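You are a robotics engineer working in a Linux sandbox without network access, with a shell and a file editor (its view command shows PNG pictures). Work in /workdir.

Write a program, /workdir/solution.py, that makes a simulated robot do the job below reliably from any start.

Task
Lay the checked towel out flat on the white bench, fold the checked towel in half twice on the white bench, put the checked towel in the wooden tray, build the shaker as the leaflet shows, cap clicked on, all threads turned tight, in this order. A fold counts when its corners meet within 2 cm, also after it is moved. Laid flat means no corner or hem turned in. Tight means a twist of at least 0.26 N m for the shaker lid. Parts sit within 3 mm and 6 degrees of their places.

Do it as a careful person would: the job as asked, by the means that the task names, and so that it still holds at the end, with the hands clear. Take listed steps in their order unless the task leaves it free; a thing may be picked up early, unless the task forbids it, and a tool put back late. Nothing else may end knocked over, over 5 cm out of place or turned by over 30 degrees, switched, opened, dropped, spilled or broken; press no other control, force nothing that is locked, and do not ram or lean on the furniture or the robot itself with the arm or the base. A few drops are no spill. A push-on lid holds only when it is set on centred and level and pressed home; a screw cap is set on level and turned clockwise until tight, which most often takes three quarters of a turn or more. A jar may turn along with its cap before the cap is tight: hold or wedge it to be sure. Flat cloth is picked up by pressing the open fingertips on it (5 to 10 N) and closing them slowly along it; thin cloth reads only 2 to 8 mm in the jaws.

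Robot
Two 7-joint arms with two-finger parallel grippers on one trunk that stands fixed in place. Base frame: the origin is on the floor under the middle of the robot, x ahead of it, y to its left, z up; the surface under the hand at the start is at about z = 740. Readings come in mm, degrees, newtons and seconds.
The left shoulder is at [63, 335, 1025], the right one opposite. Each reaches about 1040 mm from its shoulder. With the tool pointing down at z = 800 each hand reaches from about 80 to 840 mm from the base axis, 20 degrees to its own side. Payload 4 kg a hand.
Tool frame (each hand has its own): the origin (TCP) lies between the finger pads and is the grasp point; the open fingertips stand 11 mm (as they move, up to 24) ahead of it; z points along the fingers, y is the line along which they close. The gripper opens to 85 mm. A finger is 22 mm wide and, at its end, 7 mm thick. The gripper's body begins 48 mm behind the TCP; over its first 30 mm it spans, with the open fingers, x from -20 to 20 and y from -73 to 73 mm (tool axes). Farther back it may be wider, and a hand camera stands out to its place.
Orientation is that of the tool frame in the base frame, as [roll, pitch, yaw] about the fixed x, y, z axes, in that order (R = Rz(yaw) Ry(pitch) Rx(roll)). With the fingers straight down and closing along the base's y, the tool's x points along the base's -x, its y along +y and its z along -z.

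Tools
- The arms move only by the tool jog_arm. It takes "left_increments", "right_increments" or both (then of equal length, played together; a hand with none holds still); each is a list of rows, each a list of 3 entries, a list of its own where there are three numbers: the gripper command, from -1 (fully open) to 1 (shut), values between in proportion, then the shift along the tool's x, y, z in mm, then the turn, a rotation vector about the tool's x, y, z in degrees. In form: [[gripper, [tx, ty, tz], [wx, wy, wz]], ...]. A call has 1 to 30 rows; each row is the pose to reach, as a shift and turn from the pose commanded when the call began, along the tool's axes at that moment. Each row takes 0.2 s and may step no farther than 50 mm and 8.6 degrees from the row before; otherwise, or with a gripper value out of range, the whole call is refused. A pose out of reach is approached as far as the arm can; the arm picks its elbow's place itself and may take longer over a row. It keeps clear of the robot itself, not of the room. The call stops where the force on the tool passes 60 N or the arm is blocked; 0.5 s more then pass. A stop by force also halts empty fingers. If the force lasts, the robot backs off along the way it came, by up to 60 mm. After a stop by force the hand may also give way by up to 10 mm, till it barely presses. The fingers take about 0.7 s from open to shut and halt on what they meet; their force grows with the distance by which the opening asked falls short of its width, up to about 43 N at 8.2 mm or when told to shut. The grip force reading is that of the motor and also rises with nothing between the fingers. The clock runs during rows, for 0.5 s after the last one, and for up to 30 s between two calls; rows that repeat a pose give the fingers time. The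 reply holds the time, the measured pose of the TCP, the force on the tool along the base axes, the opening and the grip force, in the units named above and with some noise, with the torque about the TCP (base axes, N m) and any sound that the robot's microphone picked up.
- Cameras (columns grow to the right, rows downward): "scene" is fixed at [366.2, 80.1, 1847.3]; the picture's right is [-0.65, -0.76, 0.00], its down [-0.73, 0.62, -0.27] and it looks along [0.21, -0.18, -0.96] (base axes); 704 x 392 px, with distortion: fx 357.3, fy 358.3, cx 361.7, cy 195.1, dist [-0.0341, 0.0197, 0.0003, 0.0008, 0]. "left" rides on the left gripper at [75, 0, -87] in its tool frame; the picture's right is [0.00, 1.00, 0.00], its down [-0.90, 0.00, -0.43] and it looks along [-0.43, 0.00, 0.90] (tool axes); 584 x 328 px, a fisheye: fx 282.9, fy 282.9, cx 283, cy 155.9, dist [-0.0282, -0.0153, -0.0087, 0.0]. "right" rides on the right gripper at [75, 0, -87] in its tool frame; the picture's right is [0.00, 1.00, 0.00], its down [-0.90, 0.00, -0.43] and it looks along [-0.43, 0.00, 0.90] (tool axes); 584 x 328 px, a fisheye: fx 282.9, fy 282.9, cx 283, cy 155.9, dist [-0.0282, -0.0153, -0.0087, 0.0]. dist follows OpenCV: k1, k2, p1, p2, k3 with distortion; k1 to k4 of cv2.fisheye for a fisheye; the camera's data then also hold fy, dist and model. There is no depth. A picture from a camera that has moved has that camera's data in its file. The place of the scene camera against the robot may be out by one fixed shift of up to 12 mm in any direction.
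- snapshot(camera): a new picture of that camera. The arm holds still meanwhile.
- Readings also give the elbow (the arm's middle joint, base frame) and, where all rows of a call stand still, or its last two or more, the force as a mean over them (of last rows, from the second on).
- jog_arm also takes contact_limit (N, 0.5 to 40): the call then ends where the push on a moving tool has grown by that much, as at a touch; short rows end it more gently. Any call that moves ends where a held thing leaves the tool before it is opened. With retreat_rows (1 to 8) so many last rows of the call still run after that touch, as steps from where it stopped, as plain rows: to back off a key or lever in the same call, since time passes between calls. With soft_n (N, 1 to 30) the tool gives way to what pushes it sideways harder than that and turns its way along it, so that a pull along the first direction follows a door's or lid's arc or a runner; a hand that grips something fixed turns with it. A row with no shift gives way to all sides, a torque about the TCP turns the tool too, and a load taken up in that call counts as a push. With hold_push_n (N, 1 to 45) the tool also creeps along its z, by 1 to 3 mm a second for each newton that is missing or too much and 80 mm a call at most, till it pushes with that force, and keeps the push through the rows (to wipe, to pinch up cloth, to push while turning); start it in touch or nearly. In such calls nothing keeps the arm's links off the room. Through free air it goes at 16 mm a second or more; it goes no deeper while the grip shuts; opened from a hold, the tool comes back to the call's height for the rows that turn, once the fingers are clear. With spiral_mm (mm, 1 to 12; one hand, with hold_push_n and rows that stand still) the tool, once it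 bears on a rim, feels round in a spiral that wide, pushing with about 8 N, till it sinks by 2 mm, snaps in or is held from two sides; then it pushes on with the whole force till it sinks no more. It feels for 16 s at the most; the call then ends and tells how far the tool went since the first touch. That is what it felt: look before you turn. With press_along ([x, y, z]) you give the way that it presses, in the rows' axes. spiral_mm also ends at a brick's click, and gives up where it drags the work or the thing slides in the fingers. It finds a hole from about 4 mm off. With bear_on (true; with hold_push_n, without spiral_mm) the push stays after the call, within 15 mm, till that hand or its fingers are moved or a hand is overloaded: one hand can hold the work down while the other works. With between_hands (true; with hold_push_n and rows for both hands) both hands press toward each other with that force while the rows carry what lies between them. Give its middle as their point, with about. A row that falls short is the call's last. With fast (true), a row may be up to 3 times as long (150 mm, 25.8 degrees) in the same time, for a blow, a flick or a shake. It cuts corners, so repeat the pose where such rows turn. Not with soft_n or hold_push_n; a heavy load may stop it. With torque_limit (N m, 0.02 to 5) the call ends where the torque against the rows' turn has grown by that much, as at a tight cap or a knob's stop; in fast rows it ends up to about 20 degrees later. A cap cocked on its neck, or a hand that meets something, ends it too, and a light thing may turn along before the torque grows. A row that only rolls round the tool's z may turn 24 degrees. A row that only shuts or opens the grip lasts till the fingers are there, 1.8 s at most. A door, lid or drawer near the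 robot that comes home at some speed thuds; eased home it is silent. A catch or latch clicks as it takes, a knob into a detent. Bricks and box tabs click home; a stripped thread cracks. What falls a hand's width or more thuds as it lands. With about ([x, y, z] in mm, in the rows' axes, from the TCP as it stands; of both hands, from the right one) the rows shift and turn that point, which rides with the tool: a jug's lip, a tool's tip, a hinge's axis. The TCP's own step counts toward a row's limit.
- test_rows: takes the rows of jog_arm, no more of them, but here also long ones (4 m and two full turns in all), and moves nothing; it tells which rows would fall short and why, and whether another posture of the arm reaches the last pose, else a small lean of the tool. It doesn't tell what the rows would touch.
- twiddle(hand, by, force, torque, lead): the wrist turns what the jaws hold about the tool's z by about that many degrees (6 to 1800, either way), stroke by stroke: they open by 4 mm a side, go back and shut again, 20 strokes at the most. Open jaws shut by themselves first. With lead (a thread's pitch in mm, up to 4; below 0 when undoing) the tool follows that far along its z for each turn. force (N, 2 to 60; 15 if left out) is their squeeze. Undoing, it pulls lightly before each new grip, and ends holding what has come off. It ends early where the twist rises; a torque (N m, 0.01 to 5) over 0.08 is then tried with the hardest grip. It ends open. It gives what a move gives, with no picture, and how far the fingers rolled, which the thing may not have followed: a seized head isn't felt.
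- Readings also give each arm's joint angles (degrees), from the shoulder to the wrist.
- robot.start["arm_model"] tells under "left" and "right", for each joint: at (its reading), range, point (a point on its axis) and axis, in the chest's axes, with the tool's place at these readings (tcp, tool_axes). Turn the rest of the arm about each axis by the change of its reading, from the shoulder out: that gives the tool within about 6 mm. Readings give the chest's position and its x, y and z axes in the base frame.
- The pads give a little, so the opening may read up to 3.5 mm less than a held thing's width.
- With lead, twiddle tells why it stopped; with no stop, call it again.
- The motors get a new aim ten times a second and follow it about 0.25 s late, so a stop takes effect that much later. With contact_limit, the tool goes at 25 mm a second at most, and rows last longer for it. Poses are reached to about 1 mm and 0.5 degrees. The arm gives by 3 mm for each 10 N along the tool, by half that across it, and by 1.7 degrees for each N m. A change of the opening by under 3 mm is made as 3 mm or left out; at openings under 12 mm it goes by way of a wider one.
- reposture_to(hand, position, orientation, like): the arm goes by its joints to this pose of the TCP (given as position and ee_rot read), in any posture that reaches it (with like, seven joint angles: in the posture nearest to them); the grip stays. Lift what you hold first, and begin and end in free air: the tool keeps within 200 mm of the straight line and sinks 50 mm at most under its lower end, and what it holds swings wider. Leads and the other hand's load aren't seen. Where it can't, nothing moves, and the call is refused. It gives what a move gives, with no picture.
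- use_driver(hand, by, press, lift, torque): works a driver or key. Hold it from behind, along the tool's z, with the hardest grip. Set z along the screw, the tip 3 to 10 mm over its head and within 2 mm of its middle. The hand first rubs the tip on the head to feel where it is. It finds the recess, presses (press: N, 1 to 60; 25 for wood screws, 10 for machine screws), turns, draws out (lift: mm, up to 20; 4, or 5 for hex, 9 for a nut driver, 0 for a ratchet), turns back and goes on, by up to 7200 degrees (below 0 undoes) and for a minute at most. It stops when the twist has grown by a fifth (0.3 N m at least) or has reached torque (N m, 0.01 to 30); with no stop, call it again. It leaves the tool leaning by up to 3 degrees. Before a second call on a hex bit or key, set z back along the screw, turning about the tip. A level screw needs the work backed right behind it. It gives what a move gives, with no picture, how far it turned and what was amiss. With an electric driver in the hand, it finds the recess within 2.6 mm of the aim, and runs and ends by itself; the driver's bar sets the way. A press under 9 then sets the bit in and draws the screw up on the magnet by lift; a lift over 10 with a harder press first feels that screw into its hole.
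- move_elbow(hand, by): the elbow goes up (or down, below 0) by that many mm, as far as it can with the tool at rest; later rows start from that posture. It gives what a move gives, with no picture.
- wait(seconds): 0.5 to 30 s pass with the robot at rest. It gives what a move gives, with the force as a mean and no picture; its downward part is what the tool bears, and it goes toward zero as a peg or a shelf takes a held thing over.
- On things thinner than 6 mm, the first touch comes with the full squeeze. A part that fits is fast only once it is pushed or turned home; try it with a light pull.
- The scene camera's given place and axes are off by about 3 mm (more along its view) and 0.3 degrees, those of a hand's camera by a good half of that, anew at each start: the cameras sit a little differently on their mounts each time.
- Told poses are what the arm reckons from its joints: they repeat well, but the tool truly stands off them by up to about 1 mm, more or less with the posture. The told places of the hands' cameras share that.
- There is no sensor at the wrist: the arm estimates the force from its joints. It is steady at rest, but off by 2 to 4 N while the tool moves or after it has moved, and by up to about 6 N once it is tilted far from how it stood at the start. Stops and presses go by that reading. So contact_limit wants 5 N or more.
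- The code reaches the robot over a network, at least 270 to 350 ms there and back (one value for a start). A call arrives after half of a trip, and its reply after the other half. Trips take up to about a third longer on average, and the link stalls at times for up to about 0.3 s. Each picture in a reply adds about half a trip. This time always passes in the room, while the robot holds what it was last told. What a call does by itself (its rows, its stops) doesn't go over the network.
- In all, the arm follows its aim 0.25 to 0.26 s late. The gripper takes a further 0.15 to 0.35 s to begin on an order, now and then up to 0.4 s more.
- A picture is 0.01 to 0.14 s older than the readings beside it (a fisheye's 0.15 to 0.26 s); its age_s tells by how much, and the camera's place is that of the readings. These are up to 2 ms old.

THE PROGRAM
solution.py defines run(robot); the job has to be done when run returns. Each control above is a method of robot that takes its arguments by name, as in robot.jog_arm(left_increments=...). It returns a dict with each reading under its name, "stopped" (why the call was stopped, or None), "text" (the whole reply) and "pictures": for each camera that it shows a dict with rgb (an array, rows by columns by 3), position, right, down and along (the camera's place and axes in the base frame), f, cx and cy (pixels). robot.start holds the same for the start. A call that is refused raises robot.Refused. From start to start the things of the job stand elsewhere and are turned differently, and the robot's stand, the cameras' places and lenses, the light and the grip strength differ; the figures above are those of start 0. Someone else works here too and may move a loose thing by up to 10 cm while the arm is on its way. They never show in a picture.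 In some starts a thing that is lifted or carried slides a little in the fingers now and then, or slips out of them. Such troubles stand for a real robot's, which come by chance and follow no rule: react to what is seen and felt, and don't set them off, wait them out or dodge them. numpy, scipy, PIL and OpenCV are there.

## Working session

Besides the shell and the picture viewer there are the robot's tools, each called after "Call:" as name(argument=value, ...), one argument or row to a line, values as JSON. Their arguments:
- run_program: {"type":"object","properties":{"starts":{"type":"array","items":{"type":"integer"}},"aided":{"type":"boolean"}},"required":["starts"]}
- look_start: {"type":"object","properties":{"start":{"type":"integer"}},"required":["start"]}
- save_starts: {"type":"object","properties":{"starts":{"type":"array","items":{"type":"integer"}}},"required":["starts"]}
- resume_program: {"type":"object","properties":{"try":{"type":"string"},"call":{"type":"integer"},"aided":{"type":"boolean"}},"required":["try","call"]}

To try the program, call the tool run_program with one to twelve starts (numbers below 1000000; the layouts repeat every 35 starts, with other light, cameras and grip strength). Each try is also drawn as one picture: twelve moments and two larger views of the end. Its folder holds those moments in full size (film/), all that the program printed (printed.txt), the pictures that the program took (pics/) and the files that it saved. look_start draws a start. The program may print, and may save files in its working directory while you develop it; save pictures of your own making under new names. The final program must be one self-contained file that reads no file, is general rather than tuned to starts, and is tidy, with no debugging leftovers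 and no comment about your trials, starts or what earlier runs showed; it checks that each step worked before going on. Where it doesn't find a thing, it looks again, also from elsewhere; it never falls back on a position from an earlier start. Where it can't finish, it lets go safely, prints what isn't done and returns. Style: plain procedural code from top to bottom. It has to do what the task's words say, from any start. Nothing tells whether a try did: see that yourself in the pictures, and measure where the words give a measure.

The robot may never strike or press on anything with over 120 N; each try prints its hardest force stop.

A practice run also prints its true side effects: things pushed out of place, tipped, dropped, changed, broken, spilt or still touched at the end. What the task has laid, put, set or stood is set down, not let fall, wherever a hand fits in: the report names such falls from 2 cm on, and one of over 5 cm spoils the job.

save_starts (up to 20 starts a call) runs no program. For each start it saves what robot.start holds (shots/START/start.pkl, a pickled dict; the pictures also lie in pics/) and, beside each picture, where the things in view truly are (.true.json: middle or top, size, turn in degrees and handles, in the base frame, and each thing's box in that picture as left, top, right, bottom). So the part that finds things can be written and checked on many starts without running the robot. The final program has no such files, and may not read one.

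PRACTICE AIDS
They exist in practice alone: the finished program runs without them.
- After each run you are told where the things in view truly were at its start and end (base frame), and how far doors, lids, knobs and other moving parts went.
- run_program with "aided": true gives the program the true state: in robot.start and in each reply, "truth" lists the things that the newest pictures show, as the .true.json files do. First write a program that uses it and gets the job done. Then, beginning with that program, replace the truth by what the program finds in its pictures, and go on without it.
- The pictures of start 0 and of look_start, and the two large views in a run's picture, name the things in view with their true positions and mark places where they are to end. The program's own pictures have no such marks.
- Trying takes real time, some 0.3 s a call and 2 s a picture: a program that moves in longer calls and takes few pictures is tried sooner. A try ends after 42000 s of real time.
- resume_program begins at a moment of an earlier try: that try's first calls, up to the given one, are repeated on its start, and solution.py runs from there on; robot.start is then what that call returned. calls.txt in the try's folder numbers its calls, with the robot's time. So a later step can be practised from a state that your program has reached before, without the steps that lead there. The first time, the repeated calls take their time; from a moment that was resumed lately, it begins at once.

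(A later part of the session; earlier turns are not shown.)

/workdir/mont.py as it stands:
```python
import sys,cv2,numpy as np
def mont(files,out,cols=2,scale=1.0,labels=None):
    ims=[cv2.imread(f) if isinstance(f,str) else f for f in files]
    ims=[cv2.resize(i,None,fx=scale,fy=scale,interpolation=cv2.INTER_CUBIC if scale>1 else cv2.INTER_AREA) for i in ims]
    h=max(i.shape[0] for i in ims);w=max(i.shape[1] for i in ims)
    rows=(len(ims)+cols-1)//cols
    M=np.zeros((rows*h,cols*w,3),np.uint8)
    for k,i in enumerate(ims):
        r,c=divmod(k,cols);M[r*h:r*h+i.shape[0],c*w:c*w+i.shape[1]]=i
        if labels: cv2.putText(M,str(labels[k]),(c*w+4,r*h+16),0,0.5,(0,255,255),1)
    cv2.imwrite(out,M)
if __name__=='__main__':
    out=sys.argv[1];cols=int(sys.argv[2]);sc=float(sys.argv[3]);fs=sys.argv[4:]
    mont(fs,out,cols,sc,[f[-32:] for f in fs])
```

```bash
cd /workdir; cat t21.py
```

```text
def scoop(h, p, yaw, inward, g0, inset, thick, push=6, share=0.5):
    def at(g, lead=0):
        tilt = min(10, math.degrees(math.asin(min(1, thick / (g + 7)))))
        AIM[h] = (yaw, np.cross(np.r_[inward, 0], UP) * tilt)
        return (*tip_pose(h, np.r_[p + inward * (inset - g0 / 2 + (g0 - g) * share), 749.0], *AIM[h], g), max(13, g - lead))
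    top = at(g0)
    glide({h: (top[0] + 50 * UP, top[1])}, g0)
    play({h: line(pos(h), rot(h), *top, n=3) + [top] * 2})
    f = float(np.clip(push + force(h)[2], 4, 16))
    play({h: [top] * 3 + [at(g, 5) for g in np.linspace(g0, 13, int((g0 - 13) / 5) + 1)]}, hold_push_n=f, press_along=[float(a) for a in -rot(h)[2]])
    clamp([h])
    log('   NIP scoop', gap(h), S["last"][h + "_finger_force"])
    return gap(h) > 1.2



def check_at(L, i, j):
    I, P = np.array(list(L), float), np.array(list(L.values()))
    axes = np.linalg.lstsq(np.c_[I, np.ones(len(I))], P, rcond=None)[0][:2]
    k = (abs(I - [i, j]) @ [1, 2]).argmin()
    return P[k] + ([i, j] - I[k]) @ axes, unit(axes[0]), unit(axes[1])


def rod_ends():
    L = lattice(S['pics'], 748); I = np.array(list(L))
    i1 = max(i for i in I[:, 0] if (I[:, 0] == i).sum() >= 4); j0 = min(j for j in I[:, 1] if (I[:, 1] == j).sum() >= 3)
    a, u, w = check_at(L, i1, j0 + 7); b = check_at(L, i1, j0)[0]
    w = unit(a - b)
    log('   >> rod', a, b, len(L), (i1, j0 + 7) in L)
    return a + 5 * w + 3 * u, b - 32 * w + 3 * u, w


def end_check(pic, guess, u, w, side):
    dots = [p for p in dark_checks(pic, 744) if np.linalg.norm(p - guess) < 125]
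    paired = [p for p in dots if any(abs(np.linalg.norm(p - q) - PITCH) < 6 and (p - q) @ u * side > 30 for q in dots)]
    paired = [p for p in paired if np.linalg.norm(p - guess) < 75]
    if not paired: return None
    p = max(paired, key=lambda p: p @ (u * side - w))
    q = min(dots, key=lambda q: np.linalg.norm(p - q - u * side * PITCH))
    return p, unit(p - q) * side


def side_pose(h, t, phi):
    psi = 0
    while psi < 30 and np.linalg.norm(t - 333 * (rotv([phi, 0, 0]) @ rotv([0, psi, 0]) @ down(0))[:, 2] - SHOULDER[h]) < 312:
        psi += 0.5
    return lean(h, t + 24 * UP, 0, Rot.from_matrix(rotv([phi, 0, 0]) @ rotv([0, psi, 0])).as_rotvec(degrees=True))


def by_finger(t, r, g, side):
    return t - r[:, 2] * tip_reach(g) + side * r[:, 1] * g / 2, r, g


def under_grip(h, p, inward, r, b, room, g0, out=16):
    side = np.sign(r[:2, 1] @ inward)
    slope = r[:2, 2] @ inward / -r[2, 2]
    along = (r[:2, 2] - inward * (r[:2, 2] @ inward)) / -r[2, 2]
    at = lambda s, z, g: by_finger(np.r_[p + inward * s + along * (748 - z), z], r, g, side)
    s1 = min(b * slope / math.hypot(1, slope), room)
    z0 = 741 - 0.38 * min(room + 3, 28) - s1 / slope if room else 746
    first = at(-out, z0 - 4 if room else z0, g0)
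    move(h, first[0] + [0, 0, 790 - z0], r, g0)
    path = line(pos(h), rot(h), *first, n=4) + [first] + line(first[0], r, *at(s1, z0, g0), n=3)
    if room: path += [at(min(s1 + (b - s1) * k * k, room), z0 + (747 - z0) * k, g0) for k in (0.25, 0.5, 0.75, 1, 1)]
    z = 747 if room else 746
    if b > room: path += [at(room + (b - room) * k, z, g0) for k in (0.25, 0.5, 0.75, 1, 1)]
    play({h: path})
    tw('under', h)
    play({h: [at(b, z, g) for g in (*np.linspace(g0, 13, 6)[1:], 13)] + [at(b, z, 0)] * 3})
    if S['last'][h + '_finger_force'] < 19: clamp([h])
    log('   NIP corner', gap(h), S["last"][h + "_finger_force"])


def carry(knots, n):
    paths = {}
    for h, curve in knots.items():
        t0 = tip(h)
        fix = Rot.from_matrix(rot(h) @ side_pose(h, t0, curve(0, t0)[1]).T).as_rotvec(degrees=True)
        paths[h] = []
        for s in np.arange(1, n + 1) / n:
            t, phi = curve(s, t0)
            r = rotv(fix * (1 - s)) @ side_pose(h, t, phi)
            paths[h].append((t - 24 * r[:, 2], r, 0))
    play(paths)


def press(h, p, phi, n, via=785, keep=False):
    at = lambda q: (q - 24 * side_pose(h, q, phi)[:, 2], side_pose(h, q, phi), 0)
    top, low = at(np.r_[p, via]), at(np.r_[p, 755])
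    play({h: [(pos(h) + UP * max(0, via - tip(h)[2]), rot(h), S[h]), top, top] + line(*top[:2], *low, n=2) + [low] * 2})
    play({h: [(pos(h), rot(h), 0)] * 5}, hold_push_n=float(np.clip(n + force(h)[2], 4, 30)), press_along=[float(a) for a in -rot(h)[2]], **({'bear_on': True} if keep else {}))
    log('   >> pressed at', tip(h))


def slide_off(h, way, g=13):
    t, r = tip(h), rot(h)
    return [by_finger(t, r, g, -1)] * 3 + [by_finger(t + [way * 5 * k, 0, 0], r, g, -1) for k in range(1, 10)] + [by_finger(t + [way * 45, 0, z], r, g, -1) for z in (25, 50)]


def smooth(h, p, n, sweep_in, force_n, keep=False):
    at = lambda q, z: (lambda r: (np.r_[q, z] - 24 * r[:, 2], r, 0))(side_pose(h, np.r_[q, z], 5))
    a = p + n * sweep_in
    path = [at(a, 805)] * 2 + [at(a, 780), at(a, 760), at(a, 754)] + [at(p + n * sweep_in * k, 754) for k in np.linspace(1, 0, int(sweep_in / 8) + 1)]
    play({h: path})
    play({h: [(pos(h), rot(h), 0)] * 4}, hold_push_n=float(np.clip(force_n + force(h)[2], 4, 30)), press_along=[float(a) for a in -rot(h)[2]], **({'bear_on': True} if keep else {}))
    log('   >> pressed at', tip(h))


def fold2(o, v, T, edge):
    A, B, C, D = T
    RL, RR, w = rod_ends(); u = np.array([w[1], -w[0]])
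    yl = max(A[1], D[1]); nr = (B + C) / 2; bite = v['bite']
    log('   >> ends', RL, RR, 'yl-RL', yl - RL[1], 'nr-RR', nr - RR)
    move('right', pos('right') + [0, -40, 0])
    q = np.array([edge + 5, yl + 20, 860])
    repose('left', q, side_pose('left', q, -28))
    under_grip('left', np.array([edge - 15, yl]), np.array([0, -1.]), side_pose('left', np.array([edge, yl, 740]), -28), bite, 99, 70)
    T = tw('c shut', 'left')[:, :2]
    log('   >> inx', tip('left')[0] - (T[0, 0] + T[3, 0]) / 2)
    q = np.r_[RL + [0, -150], 930]
    repose('right', q, lean('right', q, 0))
    q = np.r_[RL + [0, -20], 850]
    move('right', q, lean('right', q, 0), 50)
    f = end_check(snap('right'), RL - [3, 5], np.array([1., 0]), np.array([0, -1.]), 1)
    log('   >> RL seen', f and f[0] + [3, 5] - RL)
    if f and np.linalg.norm(f[0] + [3, 5] - RL) < 25: RL = f[0] + [3, 5]
    g0, inset, thick, share = v['sc']
    for k in range(3):
        if scoop('right', RL - u * 12 + w * 4 * k, yaw_for(-w, 0), -w, g0 + 6 * k, inset + 6 * k, thick, 7, share): break
        let_go(['right'], g0, 40)
    tw('f2 scooped', 'right')
    if min(gap('left'), gap('right')) < 0.5: raise RuntimeError('no grip')
    span = np.linalg.norm((tip('right') - tip('left'))[:2]) + v['taut']
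    log('   >> span', span, tip('right') - tip('left'))
    inl = {'left': bite, 'right': v['inl']}
    ye = max(min(S['rim'] - 212, o[1] - 345), nr[1] + 30); x0 = nr[0] + 13 + v['ex']
    def pair(x, y, z, far=None):
        dy = inl['right'] - inl['left'] if far is None else far - y
        return {'left': np.array([x, y, z]), 'right': np.array([x + math.sqrt(span ** 2 - dy ** 2), y + dy, z + 3])}
    def go(to, a, b, n):
        carry({h: (lambda s, t0, h=h: (t0 + (to[h] - t0) * s, a[h] + (b[h] - a[h]) * s)) for h in H}, n)
    L = lambda a, b: {'left': a, 'right': b}
    y = tip('left')[1] - 8
    go(pair(x0, y, 785, (y + tip('right')[1]) / 2), L(-28, 0), L(-20, -10), 6)
    go(pair(x0, ye + 255, 816), L(-20, -10), L(-10, -5), 8)
    tw('f2 dragged', 'left')
    go(pair(x0, ye + 182, 866), L(-10, -5), L(0, 0), 6)
    T = tw('f2 top', 'left')[:, :2]; near = S['shot']['pictures']['left']; far = snap('right')
    e, n = np.array([1., 0]), np.array([0, 1.])
    g = end_check(near, np.array([nr[0] + 27, ye + 32]), e, n, -1); f = end_check(far, np.array([nr[0] + 228, ye + 32]), e, n, 1)
    c0 = T[2]; c1 = f[0] + e * 3 - n * 32 if f else c0 + [226, 0]
    log('   >> base', 'C-plan', c0 - [nr[0], ye], 'seen-C', g and g[0] - g[1] * 22 - n * 32 - c0, 'far-C', f and c1 - c0)
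    e = unit(c1 - c0); n = np.array([-e[1], e[0]])
    end = c0 + e * 13 + n * (bite - v['over']); fy = (c1 + n * (inl['right'] - v['over']))[1]
    ll = L(v['lean'], 40); mid = L(v['lean'] * 0.8, 32)
    go(pair(end[0], end[1] + 140, 862, fy + 140), L(0, 0), L(0, 0), 2)
    go(pair(end[0], end[1] + v['pull'], 768, fy + v['pull']), L(0, 0), mid, 10)
    go(pair(end[0], end[1], v['z'], fy), mid, ll, 7)
    tw('f2 laid', 'left'); snap('right')
    how = v['rel']
    if how == 'both':
        play({'left': slide_off('left', -1), 'right': slide_off('right', 1)})
        tw('f2 open', 'left'); snap('right')
    elif how == 'far':
        play({'right': slide_off('right', 1)})
        smooth('right', c1 - e * 25 + n * 14, n, 40, 9, True)
        tw('f2 far free', 'right')
        play({'left': slide_off('left', -1)})
        tw('f2 open', 'left')
    else:
        play({'left': slide_off('left', -1)})
        tw('f2 open', 'left')
        smooth('left', c0 + e * 22 + n * 16, n, v['sw'], 9, True)
        tw('f2 pinned', 'left')
        play({'right': slide_off('right', 1)})
        tw('f2 far free', 'right')
    if how != 'far':
        smooth('right', c1 - e * 25 + n * 14, n, 40, 9)
    if how != 'near' and v['sw']:
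        smooth('left', c0 + e * 22 + n * 16, n, v['sw'], 9)
    play({h: [(pos(h) + UP * z, rot(h), 0) for z in (5, 15, 40)] for h in H})
    c = c0 + e * 113 + n * 78
    for h, q, b in (('left', np.r_[c + [0, 130], 930], (-25, 0, 0)), ('right', np.r_[c + [20, -110], 930], (20, 0, 0))):
        if h == 'left': move(h, pos(h) + [0, 130, 50])
        move(h, q, lean(h, q, 0, b), 60)
    T = tw('f2', 'left'); snap('right')
    return T[:, :2], c0, e, n


def stow(o, v, T, c0, e, n, edge):
    t = tru('linen tray', S['robot'].start)
    tc = np.array(t['top'][:2]); a = heading(t['yaw'] + 90)[:2]
    sp = c0 + e * v['sx'] + n * 157
    press('right', sp - n * v['back'], 25, 12, keep=True)
    tw('t pinned', 'left')
    r = lean('left', np.r_[sp, 770], math.degrees(math.atan2(e[1], e[0])), np.r_[e, 0] * -v['L'])
    under_grip('left', sp, -n, r, v['b'], 0, 54, 16)
    tw('t pinched', 'left')
    move('right', pos('right') + [0, 0, 30], step=15); move('right', pos('right') + [0, -120, 150])
    d = np.array([-a[1], a[0]]); end = tc + d * (82 - v['b']) + a * (v['sx'] - 113); t0 = tip('left')[:2]
    AIM['left'] = (math.degrees(math.atan2(e[1], e[0])), np.r_[e, 0] * -v['L'])
    def bez(s, _):
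        k = np.linalg.norm(end - t0) / 3
        q = (1 - s) ** 3 * t0 + 3 * s * (1 - s) ** 2 * (t0 + n * k * 0.5) + 3 * s * s * (1 - s) * (end - d * k * 1.8) + s ** 3 * end
        return np.r_[q, 752 + v['tz'] * min(1, s * 8, (1 - s) * 5 + 0.08)]
    sweep({'left': bez}, 26, {'left': t['yaw'] + 90}, {'left': np.r_[a, 0] * -25})
    tw('t laid', 'left')
    t, r = tip('left'), rot('left')
    side = np.sign(r[:2, 1] @ d)
    play({'left': [by_finger(t + np.r_[d, 0] * min(10, g * 0.5), r, g, -side) for g in (13, 13, 20, 26, 26)] + [by_finger(t + np.r_[d * (10 + 4 * k), 8 * k], r, 26, -side) for k in range(1, 8)]})
    q = np.r_[tc + [0, 0], 990]
    move('left', q, lean('left', q, 0), 85)
    tw('stowed', 'left')


def main(robot):
    S1 = (44, 34, 2, 0.5)
    V = lambda rel, sw, lean, z, pull, over, taut, skew, ex, rin, sx, L, b, tz: dict(ex=ex, rin=rin, hem=(20, 46), un=0, hang=28, sc=S1, inl=24, bite=27, back=85, rel=rel, sw=sw, lean=lean, z=z, pull=pull, over=over, taut=taut, skew=skew, sx=sx, L=L, b=b, tz=tz)
    v = {0: V('near', 40, 35, 752, 45, 0, 2, 25, 25, 14, 113, 28, 26, 55), 9: V('near', 0, 35, 752, 45, 0, 2, 25, 25, 14, 90, 28, 26, 55), 24: V('near', 40, 35, 756, 60, 0, 5, 25, 25, -16, 113, 35, 30, 55), 1: V('near', 0, 35, 750, 45, 0, 5, 40, 15, 14, 90, 28, 32, 45),
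         12: V('far', 0, 35, 752, 45, 0, 2, 25, 25, -16, 113, 28, 26, 45), 27: V('far', 40, 35, 752, 60, 0, 2, 45, 10, -16, 90, 35, 26, 55), 14: V('far', 0, 35, 756, 45, 0, 5, 15, 40, 14, 113, 28, 32, 55), 20: V('far', 40, 35, 750, 45, 0, 2, 30, 30, 14, 113, 35, 30, 45),
         11: V('both', 0, 35, 752, 45, 0, 2, 20, 30, -16, 113, 28, 26, 55), 17: V('both', 40, 35, 752, 45, 0, 2, 40, 20, 14, 90, 28, 26, 65), 16: V('both', 0, 35, 756, 60, 0, 5, 20, 30, 14, 113, 35, 26, 55), 22: V('near', 40, 35, 752, 45, 0, 2, 25, 25, 14, 113, 28, 26, 55)}[which(robot)]
    o = np.array(tru('white bench')['top'][:2])
    T, edge = unfold(o, v)
    T = fold1(o, v, T, edge)
    stow(o, v, *fold2(o, v, T, edge), edge)
```

```bash
cd /workdir; cat eyes.py
```

```text
TOP = 740.0
PITCH = 39.0


def bent(pic, angle):
    """Distance from the picture's centre, in focal lengths, of a ray at this angle to the camera's axis."""
    k = pic["dist"]
    return angle * (1 + k[0] * angle ** 2 + k[1] * angle ** 4 + k[2] * angle ** 6 + k[3] * angle ** 8)


def project(pic, points):
    d = np.asarray(points, float) - pic["position"]
    x, y, z = d @ np.array(pic["right"]), d @ np.array(pic["down"]), d @ np.array(pic["along"])
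    r = np.hypot(x, y) + 1e-9
    scale = bent(pic, np.minimum(np.arctan2(r, z), 1.3)) / r
    return np.stack([pic["cx"] + pic["f"] * scale * x, pic["cy"] + pic["fy"] * scale * y], -1)


def prepared(pic, opening):
    """A hand camera's picture with the bench scaled to white, and with the pixels that the fingers leave free."""
    rgb = pic["rgb"].astype(np.float32)
    middle = rgb[:190, 70:-70].reshape(-1, 3)
    low, high = np.percentile(middle.min(1), (55, 92))
    white = np.median(middle[(middle.min(1) >= low) & (middle.min(1) <= high)], 0)
    y, x = np.indices(rgb.shape[:2])
    x, y = (x - pic["cx"]) / pic["f"], (y - pic["cy"]) / pic["fy"]
    angles = np.linspace(0, 1.3, 100)
    angle = np.interp(np.hypot(x, y), bent(pic, angles), angles)
    z = np.hypot(x, y) / np.tan(angle + 1e-9) + 1e-9
    back = np.maximum(0.90 * y + 0.43 * z, 1e-6)
    ahead = 64 * (0.90 * z - 0.43 * y) / back - 87
    hidden = (ahead < -38) | (ahead < tip_reach(opening) + 4) & (86 * abs(x) / back > opening / 2 - 4)
    return dict(pic, rgb=rgb / white, free=~hidden & (angle < 0.98))


def sample(pic, points, image=None):
    """The picture's values at a grid of points; nan where it does not show them."""
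    uv = project(pic, points).astype(np.float32)
    image = (pic["rgb"] if image is None else image).astype(np.float32)
    image[~pic["free"]] = math.nan
    return cv2.remap(image, uv[..., 0], uv[..., 1], cv2.INTER_LINEAR, borderValue=(math.nan,) * 3)


def grid(centre, half, z, step):
    a = np.arange(-half, half + step / 2, step)
    x, y = np.meshgrid(centre[0] + a, centre[1] + a, indexing="ij")
    return np.stack([x, y, np.full_like(x, z)], -1)


def disc(mm, step=2.0):
    n = int(mm / step) | 1
    return cv2.getStructuringElement(cv2.MORPH_ELLIPSE, (n, n))


def ramp(v, low, high):
    return np.clip((v - low) / (high - low), 0, 1).astype(np.float32)


def hue(pic, name):
    """How much each pixel has the colour of a thing, from 0 to 1."""
    rgb = cv2.GaussianBlur(pic["rgb"], (0, 0), 0.7)
    r, g, b = np.moveaxis(rgb / (rgb.sum(-1, keepdims=True) + 0.15), -1, 0)
    if name == "cap":
        return ramp(g - b, 0.06, 0.2) * ramp(g - r, 0.0, 0.04)
    if name == "ring":
        return cv2.morphologyEx(ramp(r - b, 0.08, 0.3) * ramp(r - g, 0.04, 0.14), cv2.MORPH_TOPHAT, disc(44))
    if name == "lid":
        return ramp(b - r, 0.08, 0.2) * ramp(b - g, 0.04, 0.1)
    if name == "bottle":
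        return ramp(np.minimum(g, b) - r, 0.02, 0.06) * ramp(g - b, -0.07, -0.04)
    if name == "tray":
        return ramp(r - b, 0.08, 0.16) * ramp(g - b, 0.0, 0.03)
    plain = 1 - ramp(np.ptp(rgb, axis=-1) / (rgb.mean(-1) + 0.1), 0.25, 0.45)
    if name == "strainer":
        return np.log(rgb.mean(-1) + 0.1) * plain
    grey = np.log(rgb.mean(-1) + 0.1)
    return np.minimum(abs(grey - cv2.medianBlur(grey, 5)) + abs(grey - cv2.GaussianBlur(grey, (0, 0), 2)) / 2, 0.15) * cv2.erode(plain, disc(14)) / 0.15


def band(inner, outer, step, reach):
    r = np.linalg.norm(grid((0, 0), reach, 0, step), axis=-1)
    k = ramp(r, inner - step / 2, inner + step / 2) ** (inner > 0) * (1 - ramp(r, outer - step / 2, outer + step / 2))
    return k / k.sum()


LOOKS = {"ball": (19, (9, 18), (23, 28), 0.2), "strainer": (22, (20, 25), (8, 17), 0.45), "ring": (6, (26, 30), (14, 23), 0.3),
         "lid": (14, (0, 29), (33, 39), 0.5), "cap": (10, (0, 13), (16, 21), 0.5)}


def spot(pic, name, centre, half, foot=TOP + 4, allowed=None):
    """The best match of a small part in a picture: its place and how clear it is (1 is the least that counts)."""
    height, inside, outside, least = LOOKS[name]
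    points = grid(centre, half + 42, foot + height, 1.5)
    like = sample(pic, points, hue(pic, name))
    seen = np.isfinite(like).astype(np.float32)
    plus, minus = band(*inside, 1.5, 42), band(*outside, 1.5, 42)
    mean = lambda image, kernel: cv2.filter2D(image, -1, kernel, borderType=cv2.BORDER_CONSTANT)
    like = np.nan_to_num(like)
    score = mean(like, plus) / (mean(seen, plus) + 1e-6) - mean(like, minus) / (mean(seen, minus) + 1e-6)
    good = (mean(seen, plus) > 0.9) & (mean(seen, minus) > 0.7) & (np.linalg.norm(points[..., :2] - centre[:2], axis=-1) < half)
    if allowed:
        good &= allowed(points)
    score = np.where(good, score, 0)
    i, j = np.unravel_index(score.argmax(), score.shape)
    near = np.linalg.norm(points - points[i, j], axis=-1) < 7
    weight = np.maximum(score[near] - 0.85 * score[i, j], 0) + 1e-9
    return weight @ points[near][:, :2] / weight.sum(), score[i, j] / least


def loop_heading(pic, centre, z):
    """The direction in which the ring's loop stands out."""
    turns = np.arange(0, 360, 5)
    like = sample(pic, np.array([[np.r_[centre, z] + r * heading(a) for r in range(36, 56, 2)] for a in turns]), hue(pic, "ring"))
    total = np.nansum(like, 1) @ np.array([heading(a) for a in turns])
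    return math.degrees(math.atan2(total[1], total[0]))


def bottle_axis(tilt, az):
    return heading(az) * math.sin(math.radians(tilt)) + UP * math.cos(math.radians(tilt))


def bottle_middle(x, y, tilt):
    return np.array([x, y, TOP + 2 + 75 * math.cos(math.radians(tilt)) + 29 * math.sin(math.radians(tilt))])


def bottle_misfit(views, x, y, tilt, az):
    """How badly the outline of a bottle in this pose matches the teal in the pictures: -1 is a perfect match."""
    axis, side = bottle_axis(tilt, az), heading(az + 90)
    turn = np.linspace(0, 2 * math.pi, 24, endpoint=False)[:, None]
    circle = np.cos(turn) * side + np.sin(turn) * np.cross(axis, side)
    shell = bottle_middle(x, y, tilt) + np.vstack([r * circle + along * axis for along, r in ((-75, 29), (50, 29), (75, 26.5))])
    gain = total = 0
    for pic, like in views:
        outline = np.zeros(like.shape, np.uint8)
        cv2.fillConvexPoly(outline, cv2.convexHull(np.int32(project(pic, shell) * 16)), 255, cv2.LINE_AA, 4)
        outline = outline * pic["free"] / np.float32(255)
        gain += np.sum(outline * (2 * like - 1))
        total += like.sum()
    return -gain / max(total, 1)


def bottle_pose(pics, centre, half, allowed):
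    """Fits a cylinder to the teal: its middle, its tilt, the heading of its mouth, and whether it matches at all."""
    points = grid(centre, half, TOP + 30, 3.0)
    views, blobs = [], []
    for pic in pics:
        like = hue(pic, "bottle") * pic["free"]
        blob = cv2.morphologyEx(np.uint8(like > 0.5), cv2.MORPH_CLOSE, disc(30))
        count, labels = cv2.connectedComponents(cv2.morphologyEx(blob, cv2.MORPH_OPEN, disc(30)))
        found = [(sample(pic, points, labels == k) > 0.5) & allowed(points) for k in range(1, count)]
        if found and max(map(np.sum, found)) > 150:
            k = np.argmax(list(map(np.sum, found)))
            contours = cv2.findContours(np.uint8(labels == k + 1), cv2.RETR_EXTERNAL, cv2.CHAIN_APPROX_SIMPLE)[0]
            body = cv2.drawContours(np.zeros_like(blob), contours, -1, 1, -1)
            views.append((pic, np.maximum(like * cv2.dilate(body, disc(14)), cv2.erode(body, disc(10)))))
            blobs.append((pic["position"][:2], points[found[k]][:, :2]))
    if not views:
        return None
    eye, blob = max(blobs, key=lambda b: len(b[1]))
    c = blob.mean(0)
    long_way = np.linalg.svd(blob - c, full_matrices=False)[2][0]
    az = math.degrees(math.atan2(long_way[1], long_way[0]))

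    def fit(pose, start, steps):
        f = minimize(lambda v: bottle_misfit(views, *pose(v)), start, method="Nelder-Mead",
                     options=dict(initial_simplex=np.vstack([start, start + np.diag(steps)]), xatol=0.3, fatol=1e-3, maxfev=170))
        return f.fun, pose(f.x)
    fits = [fit(lambda v: (*v, 0, 0), c + (eye - c) * 0.2, (12, 12))]
    if fits[0][0] > -0.88:
        fits += [fit(lambda v: (*v[:2], np.clip(v[2], 50, 90), v[3]), np.r_[c, 80, a], (15, 15, -20, 12)) for a in (az, az + 180)]
    misfit, (x, y, tilt, az) = min(fits)
    middle = bottle_middle(x, y, tilt)
    if tilt > 78:
        ends = np.array([[middle + 20 * UP + heading(az) * way * k for k in range(52, 66)] for way in (1, -1)])
        shade = np.nanmean([np.nanmean(sample(pic, ends), (1, 2)) for pic, _ in views], 0)
        tilt, az = 90, az + 180 * (shade[0] < shade[1])
    return (middle, tilt, (az + 180) % 360 - 180, misfit) if misfit < -0.5 else None
```

```bash
cd /workdir; cat eyes2.py; cat ds.py; cat mock.py
```

```text
def dark_checks(pic, z):
    """Where the dark squares of the towel's pattern lie."""
    points = grid(np.array(pic["position"]) + 60 * np.array(pic["along"]), 330, z, 2.0)
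    grey = sample(pic, points).mean(-1)
    seen = np.isfinite(grey)
    grey = cv2.GaussianBlur(np.where(seen, grey, 0.9), (0, 0), 1.3)
    lows = (grey <= cv2.erode(grey, np.ones((9, 9)))) & (cv2.erode(np.uint8(seen), np.ones((7, 7))) > 0)
    lows[:12] = lows[-12:] = lows[:, :12] = lows[:, -12:] = False
    turn = np.arange(24) * math.pi / 12
    found = []
    for i, j in np.argwhere(lows):
        ring = grey[np.round(i + 8 * np.cos(turn)).astype(int), np.round(j + 8 * np.sin(turn)).astype(int)]
        if grey[i, j] < 0.52 * np.median(ring) and np.percentile(ring, 20) > 1.45 * grey[i, j]:
            weight = np.maximum(0.6 * grey[i, j] + 0.4 * np.percentile(ring, 20) - grey[i - 4:i + 5, j - 4:j + 5], 0)
            found.append(np.tensordot(weight, points[i - 4:i + 5, j - 4:j + 5, :2]) / weight.sum())
    return found


def lattice(pics, z):
    """The largest patch of dark squares in rows and columns: {(row, column): place}, rows counted away from the robot, columns to the left."""
    dots = []
    for pic in pics:
        for p in dark_checks(pic, z):
            twin = [k for k, q in enumerate(dots) if np.linalg.norm(p - q) < 14]
            if twin:
                dots[twin[0]] = (dots[twin[0]] + p) / 2
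            else:
                dots.append(p)
    dots = np.array(dots).reshape(-1, 2)
    best, tried = {}, set()
    for seed in range(len(dots)):
        d = dots - dots[seed]
        d = d[abs(np.linalg.norm(d, axis=1) - PITCH) < 5]
        if seed in tried or len(d) != 4:
            continue
        axes = np.array([d[d[:, 0].argmax()], d[d[:, 1].argmax()]])
        if abs(np.linalg.det(axes)) < 0.85 * PITCH ** 2 or axes[0, 0] < 0.85 * PITCH:
            continue
        cells, used, todo = {(0, 0): dots[seed]}, {seed}, [(0, 0)]
        for i, j in todo:
            for step in ((1, 0), (-1, 0), (0, 1), (0, -1)):
                cell = (i + step[0], j + step[1])
                miss = np.linalg.norm(dots - cells[i, j] - step @ axes, axis=1)
                k = miss.argmin()
                if cell not in cells and k not in used and miss[k] < 11:
                    cells[cell] = dots[k]
                    used.add(k)
                    todo.append(cell)
        tried |= used
        best = max(best, cells, key=len)
    if len(best) < 12:
        return {}
    index = np.array(list(best))
    right = max(range(index[:, 1].min(), index[:, 1].max()), key=lambda j: ((index[:, 1] >= j) & (index[:, 1] < j + 8)).sum() + 2 * (index[:, 1] == j).sum())
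    far = max((i for i in index[:, 0] if (index[:, 0] == i).sum() >= 5), default=index[:, 0].max())
    return {(far - i, j - right): p for (i, j), p in best.items() if i <= far and 0 <= j - right < 8}


def check_at(cells, row, column):
    """The place of a square, reckoned from the nearest ones seen, and the towel's two directions there."""
    index, places = np.array(list(cells), float), np.array(list(cells.values()))
    away = abs(index - [row, column]) @ [1, 1.5]
    weight = 1 / (1 + away[:, None] ** 2 / 9)
    axes = np.linalg.lstsq(np.c_[index, np.ones(len(index))] * weight, places * weight, rcond=None)[0][:2]
    k = away.argmin()
    return places[k] + ([row, column] - index[k]) @ axes, -unit(axes[0]), unit(axes[1])


def towel_outline(pics, centre, half):
    """Points of the bench that the towel covers."""
    points = grid(centre, half, TOP + 3, 2.0)
    dots = np.array([p for pic in pics for p in dark_checks(pic, TOP + 3)]).reshape(-1, 2)
    apart = np.linalg.norm(dots[:, None] - dots, axis=-1)
    dots = dots[(abs(apart - PITCH) < 6).sum(1) >= 2]
    cover = np.zeros(points.shape[:2], np.uint8)
    for i, j in np.int32((dots - points[0, 0, :2]) / 2):
        cv2.circle(cover, (j, i), 15, 1, -1)
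    count, labels, stats, _ = cv2.connectedComponentsWithStats(cover)
    if count < 2 or stats[1:, 4].max() < 5000:
        return None
    return points[labels == 1 + stats[1:, 4].argmax()][:, :2]


def line_strength(pics, origin, turn, xs, ys):
    """For lines across the bench at these distances from origin: the share of each that shows an edge."""
    x, y = np.meshgrid(xs, ys, indexing="ij")
    points = np.r_[origin, TOP] + x[..., None] * heading(turn) + y[..., None] * heading(turn + 90)
    shares = []
    for pic in pics:
        shade = cv2.GaussianBlur(np.log(sample(pic, points) + 0.1), (3, 5), 0)
        step = abs(np.gradient(shade, axis=0)).max(-1) / (xs[1] - xs[0])
        seen = np.isfinite(step)
        shares.append((np.where(seen, np.tanh(step / 0.03), 0).sum(1), seen.sum(1)))
    return sum(s[0] for s in shares) / np.maximum(sum(s[1] for s in shares), len(ys) / 2)


def front_edge(pics, y, near, far):
    """The x of the bench's front edge, between near and far: the last clear edge that runs right across."""
    found = []
    for pic in pics:
        xs = np.arange(near, far, 1.0)
        share = line_strength([pic], (0, y), 0, xs, np.arange(-130, 131, 3.0))
        if share.max() > 0.6:
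            k = np.flatnonzero(share > 0.85 * share.max())[-1]
            weight = np.maximum(share - 0.7 * share.max(), 0) * (abs(xs - xs[k]) < 9)
            found.append(weight @ xs / weight.sum())
    return np.mean(found) if found and np.ptp(found) < 12 else None


def leaflet_foot(pics, y, near, far):
    """The first long edge behind the work: a function that gives its x at any y."""
    xs = np.arange(near, far, 2.0)
    turns = np.arange(-24, 25, 1.5)
    share = np.array([line_strength(pics, (0, y) + heading(0)[:2] * near, a, xs - near, np.arange(-150, 151, 5.0)) for a in turns])
    if share.max() < 0.55:
        return lambda at: far + 0 * at
    best = share.max(1).argmax()
    x = xs[np.flatnonzero(share[best] > 0.5 * share.max())[0]]
    a = math.radians(turns[best])
    return lambda at: near + (x - near) / math.cos(a) - math.tan(a) * (at - y)


def tray_pose(pics, centre, edge):
    """The middle of the tray and the heading of its long side."""
    points = grid(centre, 360, TOP + 20, 4.0)
    likes = np.array([sample(pic, points, hue(pic, "tray")) for pic in pics])
    seen = np.isfinite(likes) & (points[..., 0] > edge + 15)
    like = np.where(seen, 2 * likes - 1, 0).sum(0) / np.maximum(seen.sum(0), 1)
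    plate = grid((0, 0), 200, 0, 4.0)
    best = (0,)
    for turn in np.arange(-45, 45, 1.5):
        out = np.maximum(abs(plate @ heading(turn)) - 145, abs(plate @ heading(turn + 90)) - 110)
        kernel = np.clip(-out / 2, -1, 1) * (out < 16) * np.where(out < -16, 0.3, 1)
        score = cv2.filter2D(np.float32(like), -1, np.float32(kernel / abs(kernel).sum()), borderType=cv2.BORDER_CONSTANT)
        i, j = np.unravel_index(score.argmax(), score.shape)
        best = max(best, (score[i, j], turn, i, j))
    return (points[best[2:]][:2], best[1], best[0]) if best[0] > 0.3 else None


def hem_reach(pics, cells, row, way):
    """How far the stripes run on beyond the outer row of squares, column by column."""
    reach = []
    for column in range(8):
        p, u, w = check_at(cells, row, column)
        points = np.array([[np.r_[p + way * u * k + w * s, TOP + 3] for s in range(-16, 17, 2)] for k in range(10, 46, 2)])
        pic = max(pics, key=lambda q: (np.isfinite(sample(q, points)).sum(), -np.linalg.norm(q["position"][:2] - p)))
        grey = sample(pic, points).mean(-1)
        sides = grey[:, -3:].mean(1) if column < 7 else grey[:, :3].mean(1)
        stripe = grey[:, 5:12].min(1) < 0.8 * np.minimum(sides, grey[:, :3].mean(1))
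        reach.append(8 + 2 * np.argmin(np.r_[stripe, False]))
    return np.array(reach)
import sys,glob,re,json,os,numpy as np,cv2
sys.path.insert(0,'/workdir')
from lib0 import loadpic,truth
from mont import mont
def items(run):
    fs=sorted(glob.glob(run+'/pics/*.png'))[3:];k=0;gap={'l':85,'r':85};out=[]
    for l in open(run+'/log.txt'):
        m=re.match(r'\d+ t \S+ w\d+ (\w) .* gap (\S+)',l)
        if m: gap[m[1]]=float(m[2])
        if ' snap ' in l or re.match(r'\s+(TW|AT) ',l):
            if k>=len(fs): break
            f=fs[k];k+=1;d=dict(f=f,gap=gap.get(f.split('_')[-1][0],85),run=run,s=int(run.split('start')[-1]),name=None,tag=None)
            m=re.match(r'\s+AT \d+ (.*) (\[.*?\]) (\S+) (\S+) (\[.*?\]) (\S+)',l)
            if m: d.update(name=m[1],c=np.array(json.loads(m[2])),tilt=float(m[3]),yaw=float(m[4]),ft=json.loads(m[5]),seen=m[6]=='True')
            m=re.match(r'\s+TW (.*) (\d+) (\[\[.*\]\]) (\S+) (\S+)',l)
            if m: d.update(tag=m[1],T=np.array(json.loads(m[3])),open=float(m[4]))
            out.append(d)
    return out
def pic(d):
    p=loadpic(d['f']);p['gap']=d['gap'];return p
def pair(run,tag):
    I=items(run);k=[i for i,d in enumerate(I) if d['tag']==tag]
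    return ([pic(I[k[0]-1]),pic(I[k[0]])],I[k[0]]) if k else (None,None)
import sys,os,pickle,numpy as np,importlib.util,traceback
sys.path.insert(0,'/workdir')
from scipy.spatial.transform import Rotation as Rot
from lib0 import loadpic,truth
import ov
class Refused(Exception): pass
def balls(p,r,g):
    out=[(p+r@[0,0,z],rad) for z,rad in((10,10+g/4),(-20,14+g/4),(-55,30+g/4),(-90,42),(-140,45),(-200,45),(-260,48),(-310,55))]
    return out+[(p+r@[75,0,-95],28)]
def clear(a,b): return min(np.linalg.norm(p-q)-r-s for p,r in a for q,s in b)
class Mock:
    Refused=Refused
    def __init__(s,start,m):
        s.m=m;s.start=pickle.load(open(f'/workdir/shots/{start}/start.pkl','rb'));s.r={k:v for k,v in s.start.items() if k not in('pictures','arm_model')}
        s.r['text']='';s.r['stopped']=None;s.start['truth']=s.r['truth']=list(truth(start).values());s.pics={};b=truth(start)['white bench']['top'];s.r['truth'].append(dict(name='shaker leaflet',centre=[b[0]+190,b[1]-300,850],yaw=-90))
    def ik(s,h):
        p=np.array(s.r[h+'_position']);r=Rot.from_euler('xyz',s.r[h+'_ee_rot'],degrees=True).as_matrix()
        q,c=s.m.posture(h,p,r)
        if c>3: print('  reach?',h,np.round(p),round(c,1),np.round(q),traceback.extract_stack()[-4].name,traceback.extract_stack()[-5].name)
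        s.r[h+'_joint angles']=list(q);s.r[h+'_elbow']=list(s.m.forward(h,q)[2][3])
    def out(s): return dict(s.r)
    def jog_arm(s,left_increments=None,right_increments=None,**kw):
        if left_increments and right_increments: assert len(left_increments)==len(right_increments)
        cur={h:(np.array(s.r[h+'_position']),Rot.from_euler('xyz',s.r[h+'_ee_rot'],degrees=True)) for h in('left','right')};best=999
        for k in range(len(left_increments or right_increments)):
            B=[]
            for h,rows in(('left',left_increments),('right',right_increments)):
                p,r=cur[h];g=s.r[h+'_finger_gap']
                if rows: p,r,g=p+r.apply(rows[k][1]),r*Rot.from_rotvec(rows[k][2],degrees=True),(1-rows[k][0])*42.5
                B.append(balls(p,r.as_matrix(),g))
            best=min(best,clear(*B))
        if best<25: print('  CLOSE',round(best),[f.name+str(f.lineno) for f in traceback.extract_stack()[-6:-1]])
        for h,rows in(('left',left_increments),('right',right_increments)):
            if not rows: continue
            assert len(rows)<=30
            p=np.array(s.r[h+'_position']);r=Rot.from_euler('xyz',s.r[h+'_ee_rot'],degrees=True)
            t0,w0=np.zeros(3),Rot.identity()
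            for g,t,w in rows:
                W=Rot.from_rotvec(w,degrees=True);d=(w0.inv()*W).as_rotvec(degrees=True)
                k=3 if kw.get('fast') else 1
                if np.linalg.norm(t-t0)>50*k or np.linalg.norm(d)>(24 if np.hypot(*d[:2])<1e-3 else 8.6*k): print('  REFUSED',h,np.linalg.norm(t-t0),d,[f.name+str(f.lineno) for f in traceback.extract_stack()[-5:-1]])
                t0,w0=np.array(t),W
            s.r[h+'_position']=list(p+r.apply(t0));s.r[h+'_ee_rot']=list((r*w0).as_euler('xyz',degrees=True))
            s.r[h+'_finger_gap']=max(4.0,(1-g)*42.5);s.r[h+'_finger_force']=30;s.ik(h)
        s.r['t']+=0.2*len(left_increments or right_increments)+0.9
        return s.out()
    def reposture_to(s,hand,position,orientation,like=None):
        if like is not None: s.r['t']+=1+np.abs(np.array(like)-s.r[hand+'_joint angles']).max()/20;s.r[hand+'_joint angles']=like
        s.r[hand+'_position']=position;s.r[hand+'_ee_rot']=orientation;s.ik(hand);return s.out()
    def move_elbow(s,**k): return s.out()
    def wait(s,**k): return s.out()
    def twiddle(s,**k): return s.out()
    def snapshot(s,camera): s.r['t']+=0.6;return dict(pictures={camera:s.pics.get(camera) or s.start['pictures'][camera]},truth=s.r['truth'])
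if __name__=='__main__':
    run=os.path.abspath(sys.argv[1]);st=int(run.split('start')[-1])
    os.chdir('/tmp/w');sp=importlib.util.spec_from_file_location('m','/workdir/solution.py');m=importlib.util.module_from_spec(sp);sp.loader.exec_module(m)
    R=Mock(st,m);T=[t for t in ov.tws(run) if t[0] in('start','l1','flat','f1')];P=dict(zip([t[0] for t in T],zip(T,ov.pairs(run))))
    look=m.look
    def lk(c,tag,z=1000):
        if tag in P:
            t,(a,b)=P[tag];R.pics=dict(left=loadpic(a),right=loadpic(b))
            for q in R.r['truth']:
                if q['name']=='checked towel': q['own_corners']=t[2].astype(float);q['lies_open']=t[3]
        return look(c,tag,z)
    m.look=lk
    if len(sys.argv)>2: m.which=lambda r:int(sys.argv[2])
    m.init(R);m.main(R);print('ok t',round(R.r['t']))
```

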